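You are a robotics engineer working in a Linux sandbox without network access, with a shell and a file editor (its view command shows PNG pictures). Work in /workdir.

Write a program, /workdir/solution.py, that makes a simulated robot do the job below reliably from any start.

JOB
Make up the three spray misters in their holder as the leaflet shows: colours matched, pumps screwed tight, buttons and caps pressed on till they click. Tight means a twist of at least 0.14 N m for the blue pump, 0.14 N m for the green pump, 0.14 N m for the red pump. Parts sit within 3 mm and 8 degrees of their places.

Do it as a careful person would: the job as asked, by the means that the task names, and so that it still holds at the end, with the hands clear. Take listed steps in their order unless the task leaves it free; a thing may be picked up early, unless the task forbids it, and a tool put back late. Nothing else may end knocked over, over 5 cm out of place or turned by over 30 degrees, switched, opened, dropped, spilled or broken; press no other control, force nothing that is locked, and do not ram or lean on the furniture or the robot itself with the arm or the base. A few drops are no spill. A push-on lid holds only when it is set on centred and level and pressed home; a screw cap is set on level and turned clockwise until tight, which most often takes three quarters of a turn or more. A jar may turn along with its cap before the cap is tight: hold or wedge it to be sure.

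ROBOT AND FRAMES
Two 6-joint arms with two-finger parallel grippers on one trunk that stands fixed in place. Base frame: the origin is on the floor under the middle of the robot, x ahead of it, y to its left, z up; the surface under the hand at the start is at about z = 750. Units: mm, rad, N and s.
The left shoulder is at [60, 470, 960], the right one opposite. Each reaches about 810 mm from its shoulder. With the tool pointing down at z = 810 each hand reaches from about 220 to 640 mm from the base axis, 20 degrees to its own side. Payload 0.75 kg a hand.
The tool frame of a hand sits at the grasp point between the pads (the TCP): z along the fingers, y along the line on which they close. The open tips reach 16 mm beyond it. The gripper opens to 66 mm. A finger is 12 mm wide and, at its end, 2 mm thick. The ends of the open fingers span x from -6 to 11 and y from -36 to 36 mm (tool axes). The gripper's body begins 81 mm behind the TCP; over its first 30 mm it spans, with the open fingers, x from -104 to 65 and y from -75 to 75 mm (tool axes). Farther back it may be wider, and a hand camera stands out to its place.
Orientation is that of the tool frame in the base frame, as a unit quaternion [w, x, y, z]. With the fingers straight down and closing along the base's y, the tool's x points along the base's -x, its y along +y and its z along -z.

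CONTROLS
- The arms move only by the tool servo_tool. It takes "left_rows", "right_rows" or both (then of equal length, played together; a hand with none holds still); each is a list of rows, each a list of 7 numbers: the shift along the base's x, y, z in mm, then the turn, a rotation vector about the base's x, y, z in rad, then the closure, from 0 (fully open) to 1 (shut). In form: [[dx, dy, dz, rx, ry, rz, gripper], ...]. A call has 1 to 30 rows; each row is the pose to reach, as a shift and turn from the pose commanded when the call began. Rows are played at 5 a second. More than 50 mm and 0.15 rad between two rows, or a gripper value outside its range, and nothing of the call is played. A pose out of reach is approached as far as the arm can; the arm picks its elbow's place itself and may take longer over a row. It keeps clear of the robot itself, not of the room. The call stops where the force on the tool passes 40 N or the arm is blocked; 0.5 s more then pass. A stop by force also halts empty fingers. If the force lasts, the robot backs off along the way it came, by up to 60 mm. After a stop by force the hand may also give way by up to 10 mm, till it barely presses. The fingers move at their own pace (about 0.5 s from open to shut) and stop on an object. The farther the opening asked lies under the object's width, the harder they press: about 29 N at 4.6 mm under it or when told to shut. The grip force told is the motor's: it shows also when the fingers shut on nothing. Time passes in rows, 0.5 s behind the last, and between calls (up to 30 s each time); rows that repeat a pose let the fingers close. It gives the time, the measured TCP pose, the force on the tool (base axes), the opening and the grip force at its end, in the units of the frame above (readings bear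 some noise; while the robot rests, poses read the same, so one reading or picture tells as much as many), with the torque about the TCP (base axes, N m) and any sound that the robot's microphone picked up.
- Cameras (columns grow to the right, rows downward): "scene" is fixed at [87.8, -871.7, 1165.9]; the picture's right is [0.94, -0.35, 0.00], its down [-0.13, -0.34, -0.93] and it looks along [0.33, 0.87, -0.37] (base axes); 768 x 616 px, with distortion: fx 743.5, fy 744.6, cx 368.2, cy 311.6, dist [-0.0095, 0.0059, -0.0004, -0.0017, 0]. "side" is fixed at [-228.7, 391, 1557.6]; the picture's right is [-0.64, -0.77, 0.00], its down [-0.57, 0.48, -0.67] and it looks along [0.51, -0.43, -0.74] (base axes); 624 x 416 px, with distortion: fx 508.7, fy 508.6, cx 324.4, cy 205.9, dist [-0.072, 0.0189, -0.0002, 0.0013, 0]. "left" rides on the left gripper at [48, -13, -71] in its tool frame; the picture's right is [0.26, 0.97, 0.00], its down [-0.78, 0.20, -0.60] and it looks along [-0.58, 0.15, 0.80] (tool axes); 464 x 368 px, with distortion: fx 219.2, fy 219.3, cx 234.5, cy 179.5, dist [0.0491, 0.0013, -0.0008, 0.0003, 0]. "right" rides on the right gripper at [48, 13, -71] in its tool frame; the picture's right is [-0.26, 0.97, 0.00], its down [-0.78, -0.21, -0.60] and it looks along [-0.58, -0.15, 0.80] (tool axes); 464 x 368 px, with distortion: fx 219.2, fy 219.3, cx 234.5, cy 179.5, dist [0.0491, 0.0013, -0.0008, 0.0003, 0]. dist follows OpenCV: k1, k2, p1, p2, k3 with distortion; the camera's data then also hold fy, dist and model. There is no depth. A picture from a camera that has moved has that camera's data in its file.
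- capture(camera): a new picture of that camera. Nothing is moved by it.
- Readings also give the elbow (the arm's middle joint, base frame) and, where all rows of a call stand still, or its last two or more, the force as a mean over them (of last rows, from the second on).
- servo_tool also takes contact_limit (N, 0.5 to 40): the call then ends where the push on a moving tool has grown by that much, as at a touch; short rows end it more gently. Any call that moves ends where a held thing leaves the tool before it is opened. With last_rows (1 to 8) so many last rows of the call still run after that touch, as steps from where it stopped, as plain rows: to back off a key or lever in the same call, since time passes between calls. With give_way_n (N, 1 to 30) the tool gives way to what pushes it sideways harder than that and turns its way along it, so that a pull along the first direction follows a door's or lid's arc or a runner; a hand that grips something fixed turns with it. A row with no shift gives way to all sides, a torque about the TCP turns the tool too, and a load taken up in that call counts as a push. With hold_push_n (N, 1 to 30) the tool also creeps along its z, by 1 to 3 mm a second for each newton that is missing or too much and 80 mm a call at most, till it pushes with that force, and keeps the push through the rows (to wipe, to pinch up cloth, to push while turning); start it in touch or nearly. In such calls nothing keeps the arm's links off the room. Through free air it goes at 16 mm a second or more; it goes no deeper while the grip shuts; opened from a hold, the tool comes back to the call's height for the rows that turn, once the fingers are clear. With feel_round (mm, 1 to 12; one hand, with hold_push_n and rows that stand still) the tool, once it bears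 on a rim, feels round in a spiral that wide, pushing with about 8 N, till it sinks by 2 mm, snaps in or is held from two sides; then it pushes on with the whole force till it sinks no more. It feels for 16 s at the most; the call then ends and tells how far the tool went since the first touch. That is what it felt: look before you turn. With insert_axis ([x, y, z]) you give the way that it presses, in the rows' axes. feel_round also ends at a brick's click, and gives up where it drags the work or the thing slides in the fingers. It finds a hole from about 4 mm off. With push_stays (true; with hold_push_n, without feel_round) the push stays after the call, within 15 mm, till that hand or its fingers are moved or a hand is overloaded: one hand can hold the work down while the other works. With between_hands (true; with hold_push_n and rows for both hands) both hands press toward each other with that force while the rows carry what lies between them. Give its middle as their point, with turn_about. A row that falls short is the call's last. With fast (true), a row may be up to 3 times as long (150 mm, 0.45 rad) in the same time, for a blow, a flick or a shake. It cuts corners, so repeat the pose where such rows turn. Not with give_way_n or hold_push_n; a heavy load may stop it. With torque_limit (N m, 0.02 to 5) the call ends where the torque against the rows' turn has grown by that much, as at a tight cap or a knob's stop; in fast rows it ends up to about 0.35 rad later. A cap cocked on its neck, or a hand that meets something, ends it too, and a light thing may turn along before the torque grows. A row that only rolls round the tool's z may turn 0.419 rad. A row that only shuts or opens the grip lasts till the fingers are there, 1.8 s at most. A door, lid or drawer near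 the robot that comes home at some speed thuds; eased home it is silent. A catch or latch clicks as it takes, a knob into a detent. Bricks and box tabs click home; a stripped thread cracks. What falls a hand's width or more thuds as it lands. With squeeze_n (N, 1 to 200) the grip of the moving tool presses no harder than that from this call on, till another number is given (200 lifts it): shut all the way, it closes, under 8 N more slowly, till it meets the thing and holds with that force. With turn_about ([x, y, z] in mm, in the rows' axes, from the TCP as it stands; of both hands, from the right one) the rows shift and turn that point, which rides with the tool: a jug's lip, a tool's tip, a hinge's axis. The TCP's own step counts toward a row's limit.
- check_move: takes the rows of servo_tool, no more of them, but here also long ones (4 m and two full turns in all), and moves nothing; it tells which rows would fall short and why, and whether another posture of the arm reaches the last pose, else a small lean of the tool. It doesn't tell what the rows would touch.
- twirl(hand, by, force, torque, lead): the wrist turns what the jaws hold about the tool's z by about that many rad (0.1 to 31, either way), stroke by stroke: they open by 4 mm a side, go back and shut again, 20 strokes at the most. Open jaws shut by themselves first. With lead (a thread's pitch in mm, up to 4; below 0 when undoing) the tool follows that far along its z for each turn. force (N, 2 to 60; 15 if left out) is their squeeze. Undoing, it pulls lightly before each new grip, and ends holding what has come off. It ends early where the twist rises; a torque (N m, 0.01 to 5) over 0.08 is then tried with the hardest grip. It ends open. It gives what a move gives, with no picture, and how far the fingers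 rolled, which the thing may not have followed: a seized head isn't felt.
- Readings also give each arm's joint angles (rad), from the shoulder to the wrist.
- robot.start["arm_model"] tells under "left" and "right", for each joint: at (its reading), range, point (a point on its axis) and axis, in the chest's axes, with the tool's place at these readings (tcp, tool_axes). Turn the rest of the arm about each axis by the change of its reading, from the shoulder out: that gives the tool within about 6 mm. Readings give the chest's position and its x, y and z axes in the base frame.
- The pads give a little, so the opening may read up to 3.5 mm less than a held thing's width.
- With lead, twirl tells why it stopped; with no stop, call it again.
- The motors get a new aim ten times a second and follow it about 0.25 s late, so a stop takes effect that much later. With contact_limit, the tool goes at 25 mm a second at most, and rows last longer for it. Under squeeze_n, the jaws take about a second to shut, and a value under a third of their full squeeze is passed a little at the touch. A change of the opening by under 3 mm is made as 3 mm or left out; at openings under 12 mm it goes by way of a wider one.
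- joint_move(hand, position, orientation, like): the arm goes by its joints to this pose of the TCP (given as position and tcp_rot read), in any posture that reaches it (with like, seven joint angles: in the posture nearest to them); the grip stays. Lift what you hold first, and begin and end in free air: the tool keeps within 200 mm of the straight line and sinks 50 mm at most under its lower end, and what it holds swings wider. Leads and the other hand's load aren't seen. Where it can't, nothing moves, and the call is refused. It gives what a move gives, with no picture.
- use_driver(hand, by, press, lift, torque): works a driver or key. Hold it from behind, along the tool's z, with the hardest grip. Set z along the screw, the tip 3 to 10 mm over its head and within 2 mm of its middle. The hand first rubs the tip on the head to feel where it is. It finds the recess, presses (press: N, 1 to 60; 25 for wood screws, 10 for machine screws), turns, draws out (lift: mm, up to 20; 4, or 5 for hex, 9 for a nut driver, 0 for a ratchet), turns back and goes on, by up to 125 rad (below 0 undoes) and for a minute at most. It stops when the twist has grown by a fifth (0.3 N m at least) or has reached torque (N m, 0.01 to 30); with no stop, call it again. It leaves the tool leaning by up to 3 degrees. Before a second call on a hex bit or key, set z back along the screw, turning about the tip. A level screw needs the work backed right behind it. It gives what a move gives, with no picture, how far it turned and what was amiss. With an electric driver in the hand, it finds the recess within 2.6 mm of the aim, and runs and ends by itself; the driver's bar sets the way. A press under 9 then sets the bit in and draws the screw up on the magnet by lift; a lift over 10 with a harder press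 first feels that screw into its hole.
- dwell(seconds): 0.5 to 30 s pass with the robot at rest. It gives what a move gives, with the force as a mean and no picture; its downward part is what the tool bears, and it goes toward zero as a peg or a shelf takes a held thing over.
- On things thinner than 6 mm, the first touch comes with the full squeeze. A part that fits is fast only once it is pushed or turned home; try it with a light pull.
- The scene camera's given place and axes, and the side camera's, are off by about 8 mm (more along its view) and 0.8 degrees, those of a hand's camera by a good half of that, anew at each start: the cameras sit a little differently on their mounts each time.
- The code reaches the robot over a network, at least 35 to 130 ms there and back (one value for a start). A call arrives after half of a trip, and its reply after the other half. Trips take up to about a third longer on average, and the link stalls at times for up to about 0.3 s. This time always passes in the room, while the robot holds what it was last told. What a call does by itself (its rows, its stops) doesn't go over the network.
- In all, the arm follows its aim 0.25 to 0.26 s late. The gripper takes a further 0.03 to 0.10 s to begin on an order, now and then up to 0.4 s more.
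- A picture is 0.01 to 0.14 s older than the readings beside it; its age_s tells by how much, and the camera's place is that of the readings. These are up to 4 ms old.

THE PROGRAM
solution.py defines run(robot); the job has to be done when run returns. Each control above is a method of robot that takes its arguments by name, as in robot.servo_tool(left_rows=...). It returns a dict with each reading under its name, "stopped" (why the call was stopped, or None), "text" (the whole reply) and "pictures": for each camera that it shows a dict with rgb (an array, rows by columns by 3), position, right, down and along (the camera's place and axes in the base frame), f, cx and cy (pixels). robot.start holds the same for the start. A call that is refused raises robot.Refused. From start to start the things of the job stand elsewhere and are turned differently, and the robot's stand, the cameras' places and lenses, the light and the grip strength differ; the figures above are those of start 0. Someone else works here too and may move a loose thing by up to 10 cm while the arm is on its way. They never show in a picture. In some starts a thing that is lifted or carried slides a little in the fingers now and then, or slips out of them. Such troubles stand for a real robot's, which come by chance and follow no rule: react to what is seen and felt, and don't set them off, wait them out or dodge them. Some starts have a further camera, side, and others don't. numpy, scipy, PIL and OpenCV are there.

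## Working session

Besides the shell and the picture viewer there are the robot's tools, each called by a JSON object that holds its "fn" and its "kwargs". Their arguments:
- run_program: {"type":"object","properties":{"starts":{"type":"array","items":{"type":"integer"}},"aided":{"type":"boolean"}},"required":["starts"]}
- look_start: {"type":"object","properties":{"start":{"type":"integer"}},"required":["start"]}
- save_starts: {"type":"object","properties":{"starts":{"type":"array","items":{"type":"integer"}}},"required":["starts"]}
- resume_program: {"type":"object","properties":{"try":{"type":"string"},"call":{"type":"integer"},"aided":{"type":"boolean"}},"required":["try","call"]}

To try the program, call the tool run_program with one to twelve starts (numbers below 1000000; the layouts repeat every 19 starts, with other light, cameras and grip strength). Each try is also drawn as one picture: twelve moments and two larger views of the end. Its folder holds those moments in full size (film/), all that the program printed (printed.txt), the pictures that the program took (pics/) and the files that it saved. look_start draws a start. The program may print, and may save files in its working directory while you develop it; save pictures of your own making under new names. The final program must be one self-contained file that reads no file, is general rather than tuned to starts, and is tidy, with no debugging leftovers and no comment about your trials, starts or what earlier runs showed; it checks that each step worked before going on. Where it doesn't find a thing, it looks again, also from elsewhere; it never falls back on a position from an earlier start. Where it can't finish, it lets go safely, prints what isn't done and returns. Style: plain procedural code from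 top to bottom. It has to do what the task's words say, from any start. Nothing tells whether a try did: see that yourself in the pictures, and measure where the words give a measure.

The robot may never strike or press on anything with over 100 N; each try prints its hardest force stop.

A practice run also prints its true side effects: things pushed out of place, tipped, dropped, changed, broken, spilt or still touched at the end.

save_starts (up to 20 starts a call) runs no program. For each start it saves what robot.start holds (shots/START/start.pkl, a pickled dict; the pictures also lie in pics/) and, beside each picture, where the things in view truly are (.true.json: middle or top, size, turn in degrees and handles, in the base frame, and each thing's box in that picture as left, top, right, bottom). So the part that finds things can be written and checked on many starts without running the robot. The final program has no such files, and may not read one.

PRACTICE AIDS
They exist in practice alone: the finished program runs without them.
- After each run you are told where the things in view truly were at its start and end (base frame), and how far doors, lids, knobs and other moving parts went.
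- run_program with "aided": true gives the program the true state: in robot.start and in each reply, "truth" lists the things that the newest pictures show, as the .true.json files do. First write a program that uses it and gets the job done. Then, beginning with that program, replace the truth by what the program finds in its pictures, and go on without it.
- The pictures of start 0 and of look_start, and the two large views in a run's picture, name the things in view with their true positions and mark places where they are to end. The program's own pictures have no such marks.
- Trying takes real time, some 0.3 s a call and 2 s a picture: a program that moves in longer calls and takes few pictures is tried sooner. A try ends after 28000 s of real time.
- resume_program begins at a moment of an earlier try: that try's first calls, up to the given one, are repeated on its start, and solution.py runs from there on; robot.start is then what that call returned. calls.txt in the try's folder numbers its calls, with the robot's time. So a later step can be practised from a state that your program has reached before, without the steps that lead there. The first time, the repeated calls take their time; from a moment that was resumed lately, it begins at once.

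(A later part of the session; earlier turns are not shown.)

```bash
cd /workdir; cat src/c_vis.py src/d_look.py
```

```text
# ---------------------------------------------------------------- outlines
# An outline has a row for each edge point: place, tangent, way to the duller side, picture channel, weight.

def segment(a, b, out, channel, step=4., weight=1., trim=1.5):
    along = unit(b - a)
    n = max(2, round(np.linalg.norm(b - a) / step))
    return np.c_[np.linspace(a + along * trim, b - along * trim, n), np.tile([*along, *out, channel, weight], (n, 1))]


def rectangle(middle, size, sign, channel, step=4.):
    corners = middle + np.array([(-1, -1, 0), (1, -1, 0), (1, 1, 0), (-1, 1, 0)]) * [size[0] / 2, size[1] / 2, 0]
    return [segment(a, b, sign * np.cross(unit(b - a), UP), channel, step, trim=2.5)
            for a, b in zip(corners, np.roll(corners, -1, 0))]


def arc(radius, z, angles, sign, channel, weight=1.):
    out = np.c_[np.cos(angles), np.sin(angles), 0 * angles]
    return np.c_[radius * out + z * UP, np.cross(UP, out), sign * out, np.tile([channel, weight], (len(out), 1))]


def round_about(eye, radius, count):
    """Angles round the z axis, which of them face the eye, and the two at which a drum is grazed."""
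    half = np.arccos(min(1, radius / max(np.hypot(*eye[:2]), 1e-6)))
    angles = (np.arange(count) + .5) / count * 2 * np.pi - np.pi
    return heading(eye) + angles, np.abs(angles) < half, heading(eye) + np.array([-half, half] if half > .3 else [])


def drum_outline(eye, drum, channel, count=24, foot=1., top=1., sides=1., flare=0.):
    radius, z0, z1, chamfer = drum
    angles, near, grazed = round_about(eye, radius, count)
    rim = near != (eye[2] > z1)
    steep = np.cos(angles) * eye[0] + np.sin(angles) * eye[1] - radius + eye[2] - z1 > 0
    edges = [arc(radius, z1 - chamfer, angles[rim & steep], 1, channel, top), arc(radius - chamfer, z1, angles[rim & ~steep], 1, channel, top),
             arc(radius + flare, z0, angles[near != (eye[2] < z0)], 1, channel, foot)]
    for angle in grazed if z1 - z0 > 4 else []:
        out = np.array([np.cos(angle), np.sin(angle), 0])
        edges.append(segment((radius + flare) * out + z0 * UP, radius * out + (z1 - chamfer) * UP, out, channel, 3., sides))
    return edges


def holder_outline(eye):
    top, edges = HOLDER_SIZE[2], []
    for colour, x in POCKET_X.items():
        edges += rectangle([x, POCKET_Y, top], POCKET_SIZE, -1, GREY) + rectangle([x, LABEL_Y, top + .5], LABEL_SIZE, 1, colour)
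    return edges + [e for e in rectangle((top - .5) * UP, HOLDER_SIZE, -1, GREY, 6.) if (e[0, :3] - eye) @ e[0, 6:9] < 0]


def sleeve_outline(eye, colour):
    half, edges = np.array([*BOTTLE_HALF, 0]), [np.zeros((0, 11))]
    for corner in (1, 1, 0), (-1, 1, 0), (-1, -1, 0), (1, -1, 0):
        middle = (half - BOTTLE_CORNER) * corner
        for angle in round_about(eye - middle, BOTTLE_CORNER, 1)[2]:
            out = np.array([np.cos(angle), np.sin(angle), 0])
            if min((out * corner)[:2]) > 0:
                foot = middle + BOTTLE_CORNER * out
                edges.append(segment(foot + SLEEVE[0] * UP, foot + SLEEVE[1] * UP, out, colour, 6., trim=5.))
    for out in np.vstack([np.eye(3)[:2], -np.eye(3)[:2]]):
        face, along = out * half, np.cross(UP, out) * (half - BOTTLE_CORNER)
        if (eye - face) @ out > 8:
            edges += [segment(face - along + z * UP, face + along + z * UP, way * UP, colour, 3., trim=0.)
                      for z, way in zip(SLEEVE, (-1, 1))]
    return edges


def outline(kind, colour, eye, lifted=False):
    """The edges of a thing as seen from this point of its own frame. Off its dark tray, a white part may be the duller side."""
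    drums, white = DRUMS.get(kind), EITHER if lifted else GREY
    if kind == 'holder':
        edges = holder_outline(eye)
    elif kind == 'bottle':
        edges = drum_outline(eye, drums[0], GREY, foot=0, top=.3, sides=0) + (sleeve_outline(eye, colour) if colour in COLOURS else [])
    elif kind == 'ring':
        angles, near, _ = round_about(eye, BORE[kind], 24)
        edges = drum_outline(eye, drums[0], colour, 32) \
            + [arc(BORE[kind], drums[0][2], angles[near], -1, colour), arc(BORE[kind], 2.4, angles[~near], -1, colour)]
    elif kind == 'tube':
        edges = drum_outline(eye, drums[0], white, foot=0, top=0, sides=.3 * lifted) + drum_outline(eye, drums[1], white, foot=0, top=0, sides=.5) \
            + [arc(drums[2][0], drums[2][2], round_about(eye, 0, 24)[0], 1, white if eye[2] > 300 else EITHER, .5)]
    elif kind == 'pump':
        edges = drum_outline(eye, drums[0], colour, 32) + drum_outline(eye, drums[1], colour, foot=0) \
            + drum_outline(eye, drums[2], white, 8, foot=0, top=.5, sides=1.)
    elif kind == 'cap':
        angles, near, _ = round_about(eye, drums[0][0], 24)
        edges = drum_outline(eye, drums[0], white, foot=1. if lifted else .3, sides=1. if lifted else .5, flare=.7) \
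            + [arc(drums[0][0], drums[0][2], angles[near], 1, GREY, .7)]
    else:
        edges = drum_outline(eye, drums[0], white)
    if kind in ('bottle', 'tube'):
        edges.append(arc(BORE[kind], drums[-1][2], round_about(eye, 0, 24)[0], -1, GREY))
    edges = np.vstack(edges)
    return edges[edges[:, 10] > 0]


def solids(kind):
    """What a thing hides, as (radius or half sizes, foot, top)."""
    if kind == 'holder':
        return [((HOLDER_SIZE[0] / 2, HOLDER_SIZE[1] / 2), 0., HOLDER_SIZE[2])]
    if kind == 'rack':
        return [((85., 12.), 0., 95.)]
    if kind == 'bottle':
        return [(BOTTLE_HALF, 0., 86.), (12., 86., 120.)]
    return [(radius - chamfer / 2, foot, top - chamfer / 2) for radius, foot, top, chamfer in DRUMS[kind]]


def hidden(solid, eye, points, grow):
    size, z0, z1 = solid
    ray = points - eye
    ray[np.abs(ray) < 1e-9] = 1e-9
    slabs = [(2, z0, z1)] + ([] if np.isscalar(size) else [(k, -size[k], size[k]) for k in (0, 1)])
    spans = [np.sort([(low - grow - eye[k]) / ray[:, k], (high + grow - eye[k]) / ray[:, k]], 0) for k, low, high in slabs]
    if np.isscalar(size):
        a, b = ray[:, 0] ** 2 + ray[:, 1] ** 2, ray[:, :2] @ eye[:2]
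        root = np.sqrt(np.maximum(b * b - a * (eye[:2] @ eye[:2] - (size + grow) ** 2), 0))
        spans.append([(-b - root) / a, (-b + root) / a])
    enter, leave = np.max(spans, 0)[0], np.min(spans, 0)[1]
    return (enter < leave) & (leave > 0) & (enter < 1)


# ---------------------------------------------------------------- pictures

# A bright side spills over its edge by so many pixels.
GLARE = .14


def pixels(lens, points):
    depth = np.maximum(points[..., 2], 1.)
    x, y = np.clip(points[..., 0] / depth, -2, 2), np.clip(points[..., 1] / depth, -2, 2)
    k1, k2, p1, p2, k3 = map(float, lens['dist'])
    r2 = x * x + y * y
    scale = 1 + r2 * (k1 + r2 * (k2 + r2 * k3))
    return np.stack([lens['f'] * (x * scale + 2 * p1 * x * y + p2 * (r2 + 2 * x * x)) + lens['cx'],
                     lens['fy'] * (y * scale + p1 * (r2 + 2 * y * y) + 2 * p2 * x * y) + lens['cy']], -1)


def sample(image, at):
    at = at.astype(np.float32)
    return cv2.remap(image, at[..., 0], at[..., 1], cv2.INTER_LINEAR, borderMode=cv2.BORDER_REPLICATE)


def channels(rgb):
    """Redness, greenness, blueness and brightness, with the brightest surfaces taken as white."""
    image = rgb.astype(np.float32)
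    spots = cv2.blur(image, (5, 5))[::4, ::4].reshape(-1, 3)
    image *= 200 / np.maximum(np.median(spots[spots.min(1) >= np.percentile(spots.min(1), 90)], 0), 1)
    grey = image.mean(2, keepdims=True)
    return cv2.GaussianBlur(np.concatenate([1.5 * (image - grey), grey], 2), (0, 0), .7)


def blind_spots(hand):
    """The picture's border and what the fingers cover."""
    mask = np.ones(hand.lens['rgb'].shape[:2], np.uint8)
    mask[1:-1, 1:-1] = 0
    face = np.vstack([np.linspace(TIP_A + EDGE_A * 60, TIP_A, 8), np.linspace(TIP_B, TIP_B + EDGE_B * 90, 10)]) + [0, hand.gap / 2, 0]
    for side in -1, 1:
        at = pixels(hand.lens, apply(inv(hand.mount), face * [1, side, 1]))
        far = at[0] + unit(at[0] - at[1]) * 400
        cv2.fillPoly(mask, [np.vstack([at, [at[-1, 0], 900], [far[0], 900], far]).round().astype(np.int32)], 1)
    return cv2.dilate(mask, np.ones((7, 7), np.uint8)).astype(np.float32)


def take_picture(world, hand):
    rgb = listen(world, world.robot.capture(camera=hand.name))['pictures'][hand.name]['rgb']
    return Record(hand=hand, rgb=rgb, image=channels(rgb), blind=blind_spots(hand))


def camera_of(hand):
    return place_of(hand) @ hand.mount


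def in_picture(lens, seen, edges):
    """Where the edges fall, their normals there, and how many pixels they move per mm in the camera's axes."""
    points = apply(seen, edges[:, :3])
    at = pixels(lens, points)
    slope = np.stack([pixels(lens, points + step) - at for step in .01 * np.eye(3)], -1) / .01
    normal = unit(np.einsum('nij,nj->ni', slope, edges[:, 3:6] @ seen[:3, :3].T))[:, ::-1] * [1, -1]
    gain = np.einsum('ni,nij->nj', normal, slope)
    sign = np.sign(np.einsum('nj,nj->n', gain, edges[:, 6:9] @ seen[:3, :3].T))[:, None]
    return at, normal * sign, gain * sign


def find_edges(image, at, normal, channel, reach):
    """How far along its normal each edge is found, and how clearly."""
    steps = np.arange(-reach - 1.5, reach + 1.51, .5)
    rows = np.arange(len(at))
    line = at[:, None] + normal[:, None] * steps[:, None]
    across = (normal[:, ::-1] * [1, -1])[:, None]
    profile = sum(sample(image, line + across * k)[rows, :, np.minimum(channel, GREY).astype(int)] for k in (-1, 0, 1)) / 3
    fall = (profile[:, :-4] - profile[:, 4:]) / 2
    fall = np.where(channel[:, None] == EITHER, np.abs(fall), fall)
    peak = (fall[:, 1:-1] >= fall[:, :-2]) & (fall[:, 1:-1] > fall[:, 2:])
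    score = peak * np.sqrt(np.maximum(fall[:, 1:-1], 0)) * np.exp(-.5 * (steps[3:-3] / reach) ** 2)
    best = score.argmax(1) + 1
    a, b, c = fall[rows, best - 1], fall[rows, best], fall[rows, best + 1]
    found = (score.max(1) > 0) & (b > 2)
    return found * (steps[2:-2][best] + .25 * (a - c) / np.minimum(a - 2 * b + c, -1e-6) - GLARE * (channel != EITHER)), found * b * b / (b * b + 25)


def fit_mount(hand, pictures):
    """Finds where the camera sits on the hand, from the open fingers against the brightest of these pictures."""
    grey = np.percentile([rgb.mean(2) for rgb in pictures], 85, axis=0).astype(np.float32)
    image = cv2.merge([cv2.GaussianBlur(grey, (0, 0), .8)] * 4)
    edges = []
    for side in -1, 1:
        a, b = (TIP_A + [0, OPEN / 2, 0]) * [1, side, 1], (TIP_B + [0, OPEN / 2, 0]) * [1, side, 1]
        edges += [segment(a, a + 40 * EDGE_A * [1, side, 1], [0, -side, 0], GREY, 2.5, trim=2.), segment(a, b, -UP, GREY, 2.5, trim=2.5),
                  segment(b, b + 62 * EDGE_B * [1, side, 1], [0, side, 0], GREY, 3., trim=3.)]
    edges = np.vstack(edges)
    normal = in_picture(hand.lens, inv(hand.mount), edges)[1]
    shifts = np.mgrid[-9:9.1:.75, -9:9.1:.75, -16:16.1:1.].reshape(3, -1).T
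    at = pixels(hand.lens, apply(inv(hand.mount), edges[:, :3]) - shifts[:, None])
    soft = cv2.GaussianBlur(np.log(np.clip(grey, 30, 160)), (0, 0), 2)
    mount = hand.mount @ pose(shifts[(sample(soft, at - normal) - sample(soft, at + normal)).sum(1).argmax()])
    prior = np.diag(1 / np.r_[[4.] * 3, [.005] * 3] ** 2)
    for reach in 5, 4, 3, 2, 2, 2:
        at, normal, gain = in_picture(hand.lens, inv(mount), edges)
        miss, clear = find_edges(image, at, normal, edges[:, 9], reach)
        gain = gain @ mount[:3, :3].T
        J = -np.c_[gain, np.cross(edges[:, :3] - mount[:3, 3], gain)]
        weight = clear * (at[:, 1] < len(grey) - 5) / (1 + (5 * miss / reach) ** 2) / .5 ** 2
        mount = nudged(mount, np.linalg.solve(J.T * weight @ J + prior, J.T * weight @ miss + prior @ between(mount, hand.mount)))
    hand.mount = mount


# ---------------------------------------------------------------- matching outlines to pictures

ON_TRAY = np.array([30., 30., .7, .004, .004, .2])
SLID_ON_TOP = np.array([3., 3., 0., 0., 0., .04])
SLID_IN_HAND = np.array([2., .3, 3., .02, .08, .06])
EDGE_ERROR = np.diag(np.r_[[.15] * 3, [.004] * 3] ** 2)
GOOD_SUPPORT = .55


def root_of(thing):
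    return thing if thing.parent is None else root_of(thing.parent)


def visible_edges(world, view, kind, colour, T, thing=None):
    """The edges of a thing at T that this view can show, and their share of all its edges."""
    camera = camera_of(view.hand)
    eye = camera[:3, 3]
    edges = outline(kind, colour, apply(inv(T), eye), thing is not None and thing.parent is not None)
    if kind == 'bottle' and thing is not None and thing is view.hand.held:
        closing = thing.T[1, :3]
        shape = np.diag([1 + BULGE, 1 + BULGE, 1]) - (SQUASH + BULGE) * np.outer(closing, closing)
        edges[:, :3], edges[:, 3:6] = edges[:, :3] @ shape, unit(edges[:, 3:6] @ shape)
    points = apply(T, edges[:, :3])
    beside = apply(T, edges[:, :3] + 1.2 * edges[:, 6:9])
    seen = apply(inv(camera), points)
    free = (seen[:, 2] > 20) & (sample(view.blind, pixels(view.hand.lens, seen)[None])[0] == 0)
    clear = np.ones(len(edges), bool)
    covers = [(kind, colour, T, -.4)] * (kind not in ('bottle', 'ring'))
    for other in world.things if free.any() else []:
        if other is not thing:
            joined = other.kind == 'holder' or thing is not None and root_of(other) is root_of(thing)
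            covers.append((other.kind, other.colour, place_of(other), -.4 if joined else 1.))
    for other, shade, at, grow in covers:
        if np.linalg.norm(at[:2, 3] - T[:2, 3]) < 260:
            for solid in solids(other):
                free &= ~hidden(solid, apply(inv(at), eye), apply(inv(at), points), grow)
                if kind == 'pump' and other in ('pump', 'ring') and shade == colour:
                    clear &= (edges[:, 9] != colour) | ~hidden(solid, apply(inv(at), eye), apply(inv(at), 2 * beside - eye), 0.)
    return edges[free & clear], edges[free & clear, 10].sum() / max(edges[clear, 10].sum(), 1.)


def contrast(view, at, normal, edges):
    """How well each of many placings of an outline lies on edges of the picture, from -1 to 1."""
    fall = sample(view.image, at - 1.2 * normal) - sample(view.image, at + 1.2 * normal)
    fall = fall[:, np.arange(len(edges)), np.minimum(edges[:, 9], GREY).astype(int)]
    fall = np.where(edges[:, 9] == EITHER, np.abs(fall), fall)
    weight = (sample(view.blind, at) == 0) * edges[:, 10]
    return (np.tanh(fall / 16) * weight).sum(1) / np.maximum(weight.sum(1), .7 * edges[:, 10].sum())


def match(view, T, edges, cov):
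    """Fits edges to the picture, starting from T with this uncertainty.

    Gives the step found, the information and gradient that the picture holds on it, and the share of edges met.
    """
    lens, camera = view.hand.lens, camera_of(view.hand)
    step, shift, reaches = np.zeros(6), np.zeros(2), None
    while reaches != []:
        now = nudged(T, step)
        at, normal, gain = in_picture(lens, inv(camera) @ now, edges)
        gain = gain @ camera[:3, :3].T
        J = np.c_[gain, np.cross(edges[:, :3] @ now[:3, :3].T, gain)]
        if reaches is None:
            spread = np.sqrt(np.percentile(np.einsum('ni,ij,nj->n', J, cov, J), 90)) + .5
            reaches = [8, 8, 6, 4, 3, 2, 2] if spread > 8 and len(edges) > 100 else [4, 4, 3, 2, 2]
            span = min(round(2 * spread), 30)
            shifts = 1.5 * np.mgrid[-span:span + 1, -span:span + 1].reshape(2, -1).T
            few = slice(None, None, len(edges) // 100 + 1)
            score = contrast(view, at[few] + shifts[:, None], normal[few], edges[few])
            shift = shifts[(score - .02 * (shifts ** 2).sum(1) / spread ** 2).argmax()]
        reach = reaches.pop(0)
        miss, clear = find_edges(view.image, at + shift, normal, edges[:, 9], reach)
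        weight = clear * edges[:, 10] / (1 + (4 * miss / reach) ** 2) / (reach / 4) ** 2
        info, pull = J.T * weight @ J, J.T * weight @ (miss + normal @ shift + J @ step)
        step, shift = cov @ np.linalg.solve(np.eye(6) + info @ cov, pull), np.zeros(2)
    return step, info, pull, np.average((clear > .25) & (np.abs(miss) < .9), weights=edges[:, 10])


def picture_error(thing, ray):
    """A held part looks the same in every picture, so each further one tells less of its distance and lean."""
    if root_of(thing).kind != 'hand':
        return EDGE_ERROR
    depth = np.r_[unit(ray) * 14 / GRIP_WIDTH[thing.kind], 0, 0, 0]
    return EDGE_ERROR + (np.outer(depth, depth) + np.diag([0, 0, 0, 1, 1, 1]) * .012 ** 2) * (1 + thing.hits) ** 2


def observe(world, view, thing):
    """Measures one thing in a picture. Its support is left None where too little of it can be seen."""
    T, F = locate(world, thing)
    edges, share = visible_edges(world, view, thing.kind, thing.colour, T, thing)
    thing.support, ray = None, T[:3, 3] - camera_of(view.hand)[:3, 3]
    if len(edges) < 12 or share < (.07 if thing.kind == 'holder' else .3) or np.linalg.norm(ray) > 520:
        return
    tool, G = locate(world, view.hand)
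    F = F - carried(T[:3, 3] - tool[:3, 3]) @ G
    slide = SLID_IN_HAND if root_of(thing).kind == 'hand' else SLID_ON_TOP * (1 if thing.parent is None else .3)
    loose = thing.parent if thing.fast else thing
    cov, slack = F @ world.cov @ F.T, F[:, loose.states] * slide ** 2 @ F[:, loose.states].T
    step, info, pull, thing.support = match(view, T, edges, cov + slack + EDGE_ERROR)
    if thing.support < GOOD_SUPPORT:
        thing.misses += thing.support < .35 and np.linalg.norm(ray) < 400
        return

    def misfit(prior):
        prior = prior + picture_error(thing, ray)
        A = np.eye(6) + info @ prior
        return np.linalg.slogdet(A)[1] - pull @ prior @ np.linalg.solve(A, pull)

    if misfit(cov) > misfit(cov + slack) + 12:
        loosen(world, loose, slide)
        cov, thing.hits = cov + slack, thing.hits * (thing is not view.hand.held)
    gain = world.cov @ F.T @ np.linalg.inv(np.eye(6) + info @ (cov + picture_error(thing, ray)))
    world.cov = world.cov - gain @ info @ F @ world.cov
    world.cov = (world.cov + world.cov.T) / 2
    correct(world, gain @ pull)
    thing.hits, thing.misses = thing.hits + 1, 0


def find_in_hand(world, view):
    """Tries whether the held part has pivoted or slid between the pads. A pose counts by the edges met, less half of those missed."""
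    part, tool = view.hand.held, place_of(view.hand)
    spread = both(tool[:3, :3]) * SLID_IN_HAND * [1, 1, 1.5, 1, .4, 1]
    whole = visible_edges(world, view, part.kind, part.colour, tool @ part.T, part)[0][:, 10].sum()
    best, found = 1.5 * part.support - .5 + .18, None
    for angle in np.radians(np.arange(-30, 31, 3)):
        T = tool @ pose(PAD, rot([0, angle, 0])) @ pose(-PAD) @ part.T
        edges, _ = visible_edges(world, view, part.kind, part.colour, T, part)
        if len(edges) >= 12:
            step, _, _, support = match(view, T, edges, spread @ spread.T + EDGE_ERROR)
            score = (1.5 * support - .5) * min(1, edges[:, 10].sum() / whole) - .2 * abs(angle)
            if score > best and support > GOOD_SUPPORT + .1:
                best, found = score, inv(tool) @ nudged(T, step)
    if found is not None:
        D('PIVOT', nm(part), part.support, best, between(part.T, found) * [1, 1, 1, 57, 57, 57])
        reset(world, part, found, SLID_IN_HAND, view.hand)
        part.hits = 0
        observe(world, view, part)


def study(world, view):
    """Measures all known things in a picture, the most telling first."""
    order = ['holder', 'bottle', 'pump', 'ring', 'tube', 'button', 'cap']
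    for thing in sorted((t for t in world.things if t.kind in order), key=lambda t: order.index(t.kind)):
        observe(world, view, thing)
        if thing is view.hand.held and thing.support is not None and thing.support < .7:
            find_in_hand(world, view)
    return view


def look(world, hand):
    return study(world, take_picture(world, hand))


def seen(thing):
    return thing.support is not None and thing.support >= GOOD_SUPPORT


def gone(things):
    """Whether the last picture shows the place of these things without any of them."""
    supports = [t.support for t in things if t.support is not None]
    return bool(supports) and max(supports) < .3


# ---------------------------------------------------------------- finding things

def spots_on_level(view, z):
    """A point of the level z for every other pixel, as far as the table's working part goes."""
    lens, camera = view.hand.lens, camera_of(view.hand)
    v, u = np.nonzero(view.blind[::2, ::2] == 0)
    rays = np.c_[(2 * u - lens['cx']) / lens['f'], (2 * v - lens['cy']) / lens['fy'], np.ones(len(u))] @ camera[:3, :3].T
    rays = rays[unit(rays)[:, 2] < -.45]
    spots = camera[:3, 3] + rays * (z - camera[2, 3]) / rays[:, 2:]
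    return spots[(spots[:, 0] > 150) & (spots[:, 0] < 720) & (np.abs(spots[:, 1]) < 680)]


def round_guesses(view, kind, colour, foot):
    """The likeliest places of an upright round part whose foot is at this height."""
    lens, camera = view.hand.lens, camera_of(view.hand)
    top = DRUMS[kind][-1][2]
    if camera[2, 3] < foot + top + 30:
        return []
    spots = spots_on_level(view, foot + top)[:32000] - top * UP
    edges = outline(kind, colour, np.array([150., 0., 400.]))
    edges = edges[::len(edges) // 30 + 1]
    ahead = unit((camera[:3, 3] - spots) * [1, 1, 0])
    axes = np.stack([ahead, np.cross(UP, ahead), 0 * ahead + UP], 1) @ camera[:3, :3]
    axes, origins = axes.astype(np.float32), apply(inv(camera), spots).astype(np.float32)[:, None]
    at, along, out = [pixels(lens, origins + points.astype(np.float32) @ axes)
                      for points in (edges[:, :3], edges[:, :3] + .5 * edges[:, 3:6], edges[:, :3] + .5 * edges[:, 6:9])]
    normal = unit(along - at)[..., ::-1] * np.float32([1, -1])
    score = contrast(view, at, normal * np.sign((normal * (out - at)).sum(-1, keepdims=True)), edges) if len(spots) else []
    guesses = []
    while len(guesses) < 5 and len(spots) and score.max() > .35:
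        guesses.append(pose(spots[score.argmax()]))
        score[np.linalg.norm(spots - guesses[-1][:3, 3], axis=1) < 20] = 0
    return guesses


def sleeve_guess(world, view, T):
    """The colour and pose of the bottle whose neck was found at T."""
    best = (0., None, T)
    for colour in COLOURS:
        for yaw in np.radians(np.arange(0, 180, 6)):
            turned = T @ pose(R=rot(yaw * UP))
            edges = np.vstack(sleeve_outline(apply(inv(turned), camera_of(view.hand)[:3, 3]), colour))
            at, normal, _ = in_picture(view.hand.lens, inv(camera_of(view.hand)) @ turned, edges)
            score = contrast(view, at[None], normal[None], edges)[0] if len(edges) else 0
            if score > best[0]:
                best = (score, colour, turned)
    return best[1:]


def holder_guesses(view):
    """Two poses of the holder for each patch of colour that has a label's size."""
    grid = np.stack([*np.meshgrid(np.arange(150, 720, 2.), np.arange(-450, 450, 2.)), np.full((450, 285), TABLE + HOLDER_SIZE[2])], -1)
    at = pixels(view.hand.lens, apply(inv(camera_of(view.hand)), grid))
    level = cv2.blur(sample(view.image, at), (3, 3)) * (sample(view.blind, at) == 0)[..., None]
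    guesses = []
    for colour, x in POCKET_X.items():
        for least in 8, 16:
            patches = ((level[..., colour] > least) & (level[..., :3].argmax(2) == colour)).astype(np.uint8)
            patches = cv2.morphologyEx(patches, cv2.MORPH_CLOSE, np.ones((3, 3), np.uint8))
            for contour in cv2.findContours(patches, cv2.RETR_EXTERNAL, cv2.CHAIN_APPROX_SIMPLE)[0]:
                middle, size, angle = cv2.minAreaRect(2. * contour.astype(np.float32))
                if 55 < max(size) < 92 and 12 < min(size) < 32:
                    for yaw in np.radians(angle + 90 * (size[1] > size[0]) + np.array([0, 180])):
                        guesses.append(pose(grid[0, 0] * [1, 1, 0] + [*middle, TABLE], rot(yaw * UP)) @ pose([-x, -LABEL_Y, 0]))
    return guesses


def candidates(world, view, kind, colour):
    """Unknown things of a kind in this view as (support, colour, pose), the clearest first."""
    foot = dict(holder=TABLE, tube=760.5).get(kind, TRAY)
    if kind == 'holder':
        guesses = [(None, T) for T in holder_guesses(view)]
    elif kind == 'bottle':
        guesses = [sleeve_guess(world, view, T) for T in round_guesses(view, kind, None, foot)]
        guesses = [(c, T) for c, T in guesses if c is not None and colour in (c, None)]
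    else:
        guesses = [(colour, T) for T in round_guesses(view, kind, colour, foot)]
    found = []
    for colour, T in guesses:
        edges, share = visible_edges(world, view, kind, colour, T)
        if share > (.4 if kind in ('holder', 'bottle') else .6):
            spread = [6, 6, 12, .04, .04, .06] if kind == 'holder' else [2, 2, 6, .03, .03, .08]
            step, _, _, support = match(view, T, edges, np.diag(np.square(spread)))
            if support > GOOD_SUPPORT + .1:
                found.append((support, colour, nudged(T, step * [0, 0, 0, 0, 0, 1])))
    return sorted(found, key=lambda f: -f[0])
```

```bash
cd /workdir; cat src/e_move.py src/f_survey.py
```

```text
# ---------------------------------------------------------------- moving the arms

SAFE_HEIGHT = 945.


def solve_joints(hand, T, q, model=true_chain):
    for _ in range(25):
        now, J = model(hand, q)
        change = np.linalg.solve(J[:, :6].T @ J[:, :6] + 1e-6 * np.eye(6), J[:, :6].T @ between(now, T))
        q = q + change * min(1, .4 / max(np.abs(change).max(), 1e-9))
        if np.abs(change).max() < 2e-5:
            return q
    return None


def joints_for(hand, T, margin=.1):
    """The readings at which the tool truly has pose T, or None where that is out of reach or near a joint's end."""
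    def bearings(tool):
        arm = heading(apply(tool, WRIST) - hand.shoulder)
        return np.array([arm, wrapped(heading(tool[:3, 1]) - np.pi / 2 - arm)])

    q = np.array([0, .6, 1.2, 0, 1.2, 0])
    q[[0, 5]] = hand.at[[0, 5]] + np.sign(hand.axes[[0, 5], 2]) * (bearings(T) - bearings(hand.tool))
    q = solve_joints(hand, T, q) if np.linalg.norm(apply(T, WRIST) - hand.shoulder) < hand.span + 25 else None
    if q is None or (q < hand.range[:, 0] + margin * np.array([1, 1, 1.1, 1, 1, 1])).any() \
            or (q > hand.range[:, 1] - margin * np.array([1, .4, 1, 1, 1, 1])).any():
        return None
    return q


def within_reach(hand, T):
    """T, drawn level toward the shoulder as far as needed."""
    inward = unit((hand.shoulder - apply(T, WRIST)) * [1, 1, 0])
    for distance in np.arange(0, 400, 6.):
        near = nudged(T, np.r_[distance * inward, 0, 0, 0])
        if joints_for(hand, near) is not None:
            return near
    return place_of(hand)


def listen(world, reply):
    world.clicks += bool(re.search(r'heard:.*(snap|click)', reply['text']))
    return reply


def after_call(world, reply):
    world.reply = listen(world, reply)
    for hand in world.hands:
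        take_readings(world, hand, reply)
    return reply


def play_of(hand, q):
    """How far friction lets each joint stay behind its command."""
    return np.array([.003, 2.7e-5 * abs(chain(hand, q)[1][2, 1]), .003, .002, .003, .002])


def check_hold(world, hand):
    part = hand.held
    if part is not None and hand.gap < GRIP_WIDTH[part.kind] - 7:
        hand.held = None
        lose_track(world, part, 'it has left the fingers', place_of(hand) @ part.T)


def lose_track(world, part, why, last=None):
    world.hint = (place_of(part) if last is None else last)[:3, 3]
    forget(world, part)
    raise Setback(why)


def line(A, B, shift=25., turn=.2):
    step = between(A, B)
    count = int(max(np.linalg.norm(step[:3]) / shift, np.linalg.norm(step[3:]) / turn)) + 1
    return [nudged(A, step * k / count) for k in range(1, count + 1)]


def bent(hand, T):
    """The command T, drawn in where it would stretch the arm."""
    arm = apply(T, WRIST) - hand.shoulder
    share = np.sqrt(max(hand.span ** 2 - arm[2] ** 2, 0)) / np.hypot(*arm[:2])
    return nudged(T, np.r_[arm[:2] * min(0, share - 1), 0, 0, 0, 0])


def send(world, hand, poses, **options):
    """Commands these poses, one a row, with more rows where two lie far apart."""
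    hand.parked = False
    poses = [bent(hand, T) for T in poses]
    poses = [T for A, B in zip([hand.sent] + poses, poses) for T in line(A, B, 48., .145)]
    for first in range(0, len(poses), 30):
        batch = poses[first:first + 30]
        rows = np.round([[*between(hand.sent, T), hand.closure] for T in batch], 5).tolist()
        reply = after_call(world, world.robot.servo_tool(**{hand.name + '_rows': rows}, **options))
        short = 'out of reach' in reply['text']
        hand.sent = chain(hand, hand.q)[0] if reply['stopped'] or short else batch[-1]
        if short and not reply['stopped']:
            position, orientation, like = (reply[f'{hand.name}_{key}'] for key in ('position', 'tcp_rot', 'joint angles'))
            after_call(world, world.robot.joint_move(hand=hand.name, position=position, orientation=orientation, like=like))
        check_hold(world, hand)
        if reply['stopped'] or short:
            raise Setback(reply['stopped'] or 'the arm has fallen short')


def lag_of(hand):
    aim = solve_joints(hand, hand.sent, hand.q, chain)
    return np.zeros(6) if aim is None else aim - hand.q


def follow(world, hand, path):
    """Runs through joint readings, each joint commanded beyond its aim by the lag it has when it moves that way."""
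    before, last, lag, way = hand.q, hand.q, lag_of(hand), np.zeros(6)
    poses = []
    for q in path:
        moves = np.abs(q - last) > 1e-3
        way, last = np.where(moves, np.sign(q - last), way), np.where(moves, q, last)
        lag = np.where(moves, hand.sag + way * play_of(hand, q), lag)
        poses.append(chain(hand, np.clip(q + lag, hand.range[:, 0] + .01, hand.range[:, 1] - .005))[0])
    send(world, hand, poses + poses[-1:])
    lag, play = lag_of(hand), play_of(hand, hand.q)
    hand.sag += .6 * np.where(np.abs(hand.q - before) > .02, np.clip(lag - way * play - hand.sag, -.015, .015), 0)
    hand.way = way[0] or hand.way


def paced(hand, corners, speed):
    """Rows along straight lines in joint space, starting and ending gently."""
    corners = np.array([hand.q, *corners])
    fine = np.vstack([np.linspace(a, b, 3 + int(np.abs(b - a).max() / .08))[:-1] for a, b in zip(corners, corners[1:])] + [corners[-1]])
    poses = [chain(hand, q)[0] for q in fine]
    steps = np.array([between(a, b) for a, b in zip(poses, poses[1:])])
    along = np.r_[0, np.cumsum(np.maximum(np.linalg.norm(steps[:, :3], axis=1) / speed, np.linalg.norm(steps[:, 3:], axis=1) / .11))]
    marks = [0.]
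    while marks[-1] < along[-1] - 1e-9:
        marks.append(min(along[-1], marks[-1] + min(1, .4 + .5 * marks[-1], .25 + .45 * (along[-1] - marks[-1]))))
    return np.transpose([np.interp(marks[1:] or [0.], along, joint) for joint in fine.T])


def joints_along(hand, poses):
    return [joints_for(hand, T if joints_for(hand, T, .05) is not None else within_reach(hand, T), .05) for T in poses]


def move(world, hand, T, speed=20.):
    """Goes straight to T."""
    corners = [q for q in joints_along(hand, line(place_of(hand), T)) if q is not None]
    follow(world, hand, paced(hand, corners, speed))


def limited(v, most):
    return v * min(1, most / max(np.linalg.norm(v), 1e-9))


def step(world, hand, miss, rise, turn, lever):
    """One short shift up or down that also works off a level miss. While the lifting joints keep their way, they obey closely."""
    outward = apply(place_of(hand), PAD) - hand.shoulder
    across = unit(np.cross(hand.axes[0], outward))
    miss, turn = limited(miss * [1, 1, 0], 15), limited(turn, .08)
    aside = miss @ across
    along = miss - aside * across
    shift = along * (.45 if np.linalg.norm(along) < 1 else .75) + rise * UP - np.cross(turn, lever)
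    if abs(aside) > .35:
        slack = 0 if np.sign(aside) == hand.way else .003 * np.hypot(*outward[:2])
        hand.way = np.sign(aside)
        shift += (.8 * aside + hand.way * slack) * across
    send(world, hand, [nudged(hand.sent, np.r_[shift, turn])] * 2)


def haul(world, hand, A, B):
    """Goes from A to B against a steady drag: the command keeps its lead and adds to it. At the end the lead is let off."""
    way = between(A, B)
    length = np.linalg.norm(way[:3])
    for _ in range(16):
        gone_by = between(A, place_of(hand))[:3]
        done, force = gone_by @ way[:3] / length, np.linalg.norm(hand.force)
        ahead = min(length, done + (10 if force < 18 else 5))
        aim = joints_for(hand, raised(nudged(A, way * ahead / length), np.clip(gone_by[2], -4, 7) + 3 * (hand.force[2] > 8)), 0.)
        D('   haul', round(done, 1), between(A, place_of(hand)) * [1, 1, 1, 57, 57, 57], hand.force, between(chain(hand, hand.q)[0], hand.sent)[:3])
        if done > length - 5 or aim is None or force > 28:
            break
        send(world, hand, [chain(hand, aim + lag_of(hand))[0]] * 2)
    send(world, hand, line(hand.sent, chain(hand, hand.q + hand.sag)[0], 12.))


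def travel(world, hand, T):
    """Goes to T over the top of everything on the table, once the other hand is out of the way."""
    for other in world.hands:
        if other is not hand and not other.parked:
            park(world, other)
    fly(world, hand, T)


def fly(world, hand, T):
    here, hand.rub = place_of(hand), 9.
    hang = 16. if hand.held is None else np.linalg.norm(hand.held.T[:3, 3])
    height = (SAFE_HEIGHT if hang < 60 else SAFE_HEIGHT - 45) + hang
    high_here, high_there = (raised(A, max(0, height - A[2, 3])) for A in (here, T))
    poses = line(here, high_here) + [high_there] + line(high_there, T)
    follow(world, hand, paced(hand, [q for q in joints_along(hand, poses) if q is not None], 36.))


def park(world, hand):
    fly(world, hand, hand_pose([280, hand.shoulder[1] * .95, 1030], 0.))
    hand.parked = True


def set_fingers(world, hand, gap, squeeze=200.):
    hand.closure = float(np.clip(1 - gap / OPEN, 0, 1))
    send(world, hand, [hand.sent] * (3 if squeeze == 200 else 7), squeeze_n=squeeze)


# ---------------------------------------------------------------- surveying and searching

COLOURED = ('bottle', 'ring', 'pump')
# Where a hand looks from: x, y toward its own side, azimuth, tilt.
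OUTLOOKS = [(300, 130, -.6, 0), (300, 370, 0, 0), (440, 420, .3, -.2), (440, 200, -.5, -.2), (380, 40, -1., .15)]
GRID = np.stack(np.broadcast_arrays(*np.mgrid[100:720:5., -450:450:5.], TABLE), -1)


def known(world, kind, colour=None):
    return [t for t in world.things if t.kind == kind and colour in (None, t.colour)]


def near_any(point, spots):
    return any(np.linalg.norm((point - spot)[:2]) < 190 for spot in spots)


def add_found(world, view, kind, colour, spread, spots=None):
    """Takes the new things of a kind that this view shows near these spots into the filter."""
    for support, colour, T in candidates(world, view, kind, colour):
        taken = any(t.kind == kind and (kind == 'holder' or colour is not None and t.colour == colour)
                    or t.kind in DRUMS and np.linalg.norm((place_of(t) - T)[:2, 3]) < 18 for t in world.things)
        if not taken and (spots is None or near_any(T[:3, 3], spots)):
            thing = new_thing(world, kind, colour, T, spread)
            observe(world, view, thing)
            if not seen(thing) or sum(np.linalg.norm((place_of(t) - thing.T)[:2, 3]) < 13 for t in known(world, kind)) > 1:
                forget(world, thing)


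def find_missing(world, view, kinds, spots=None):
    for kind in kinds:
        for colour in COLOURS if kind in ('ring', 'pump') else [None]:
            if len(known(world, kind, colour)) < (1 if kind == 'holder' or colour is not None else 3):
                add_found(world, view, kind, colour, ON_TRAY * ([1, 1, 0, 0, 0, 1] if kind == 'holder' else 1), spots)


def forget_ghosts(world, misses):
    """Forgets the loose things that were missed that often, and those that are known twice."""
    for thing in sorted(world.things, key=lambda t: t.hits):
        twins = [t for t in known(world, thing.kind) if np.linalg.norm(place_of(t)[:3, 3] - place_of(thing)[:3, 3]) < 13]
        if thing.parent is None and thing is not world.holder and (thing.misses >= misses(thing) or len(twins) > 1):
            forget(world, thing)


def outlook_poses(hand):
    side = np.sign(hand.shoulder[1])
    return [hand_pose([x, side * y, 1020], side * azimuth, tilt) for x, y, azimuth, tilt in OUTLOOKS]


def table_shades(world, view):
    """The brightness of the table's level at each point of the grid that this view shows."""
    camera = camera_of(view.hand)
    at = pixels(view.hand.lens, apply(inv(camera), GRID))
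    unseen = sample(view.blind, at) > 0
    for thing in known(world, 'holder'):
        back = inv(place_of(thing))
        unseen |= hidden(solids('holder')[0], apply(back, camera[:3, 3]), apply(back, GRID.reshape(-1, 3)), 3.).reshape(unseen.shape)
    return np.where(unseen, np.nan, sample(view.image, at)[..., GREY])


def survey(world, hand, marker, kinds):
    """Looks over the table from this hand's side; that also tells how its camera sits and how its readings err.

    The markers, which are easy to see, show where the tray with the other kinds is.
    """
    shots = []
    for T in outlook_poses(hand):
        travel(world, hand, nudged(T, np.r_[world.chance.uniform(-15, 15, 2) * world.attempt, 0, 0, 0, 0]))
        shots.append((world.reply, take_picture(world, hand)))
    fit_mount(hand, [view.rgb for _, view in shots])
    spots = None
    for wanted in [marker], [marker] + kinds:
        for reply, view in shots:
            take_readings(world, hand, reply)
            view.blind = blind_spots(hand)
            study(world, view)
            find_missing(world, view, ['holder'])
            find_missing(world, view, wanted, spots)
            forget_ghosts(world, lambda thing: max(thing.hits, 1))
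            if spots is not None:
                world.shades.append(table_shades(world, view))
        if not known(world, marker):
            raise Setback(f'no {marker} is to be seen')
        spots = [np.median([place_of(t)[:3, 3] for t in known(world, marker)], 0)]
        forget_ghosts(world, lambda thing: 0 if thing.kind == marker and not near_any(thing.T[:3, 3], spots) else 9)
    world.trays.update({kind: spots[0] for kind in wanted})


def add_rack(world):
    places = [place_of(tube)[:3, 3] for tube in known(world, 'tube')]
    if len(places) > 1:
        a, b = max(((a, b) for a in places for b in places), key=lambda ends: np.linalg.norm(ends[0] - ends[1]))
        new_thing(world, 'rack', None, pose([*(a + b)[:2] / 2, TRAY], rot(heading(b - a) * UP)), np.zeros(6))


def nearest_hand(world, point):
    return min(world.hands, key=lambda hand: np.linalg.norm((point - hand.shoulder)[:2]))


def search_poses(world, spots):
    """Poses to look from: round each of these spots, then all over the table."""
    for spot in spots:
        hand = nearest_hand(world, spot)
        for turn in 0., .9, -.9:
            azimuth = heading(spot - hand.shoulder) + turn
            yield hand, hand_pose([spot[0] - 40 * np.cos(azimuth), spot[1] - 40 * np.sin(azimuth), SAFE_HEIGHT + 10], azimuth)
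    for hand in world.hands:
        for T in outlook_poses(hand):
            yield hand, T


def view_from(world, hand, T):
    hand.closure = 0. if hand.held is None else hand.closure
    travel(world, hand, T)
    return look(world, hand)


def loose_part(world, kind, colour):
    """A part that is still to be fitted, seen from two places. It is looked for where it was last, on its tray, then all over."""
    colour, tray = colour if kind in COLOURED else None, world.trays[kind]
    spots = [world.hint] * (world.hint is not None) + [tray + [dx, 0, 0] for dx in ((60, 0) if kind in ('bottle', 'tube') else (-50, 30))]
    poses = search_poses(world, spots)
    while True:
        forget_ghosts(world, lambda thing: 1 if thing.kind == kind else 2)
        parts = [t for t in known(world, kind, colour) if t.parent is None and t.hits > 1]
        if parts:
            return max(parts, key=lambda t: t.hits)
        hand, T = next(poses, (None, None))
        if hand is None:
            raise Setback('it is not to be found')
        add_found(world, view_from(world, hand, T), kind, colour, ON_TRAY * [1, 1, 3.5, 1, 1, 1], spots[:-2] + [tray])


def spot_holder(world, view):
    """Looks for the holder all over this picture; what stands in it goes along."""
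    holder = world.holder
    others, world.things = world.things, [t for t in world.things if root_of(t) is not holder]
    found = candidates(world, view, 'holder', None)
    world.things = others
    if found:
        reset(world, holder, found[0][2], ON_TRAY * [.3, .3, 0, 0, 0, .4], None)
        study(world, view)
    return bool(found) and seen(holder)


def find_holder(world, view):
    """Finds the holder anew where this view does not show it as expected."""
    poses = search_poses(world, [place_of(world.holder)[:3, 3]])
    while not (seen(world.holder) or spot_holder(world, view)):
        hand, T = next(poses, (None, None))
        if hand is None:
            raise Setback('the holder is not to be found')
        view = view_from(world, hand, T)
```

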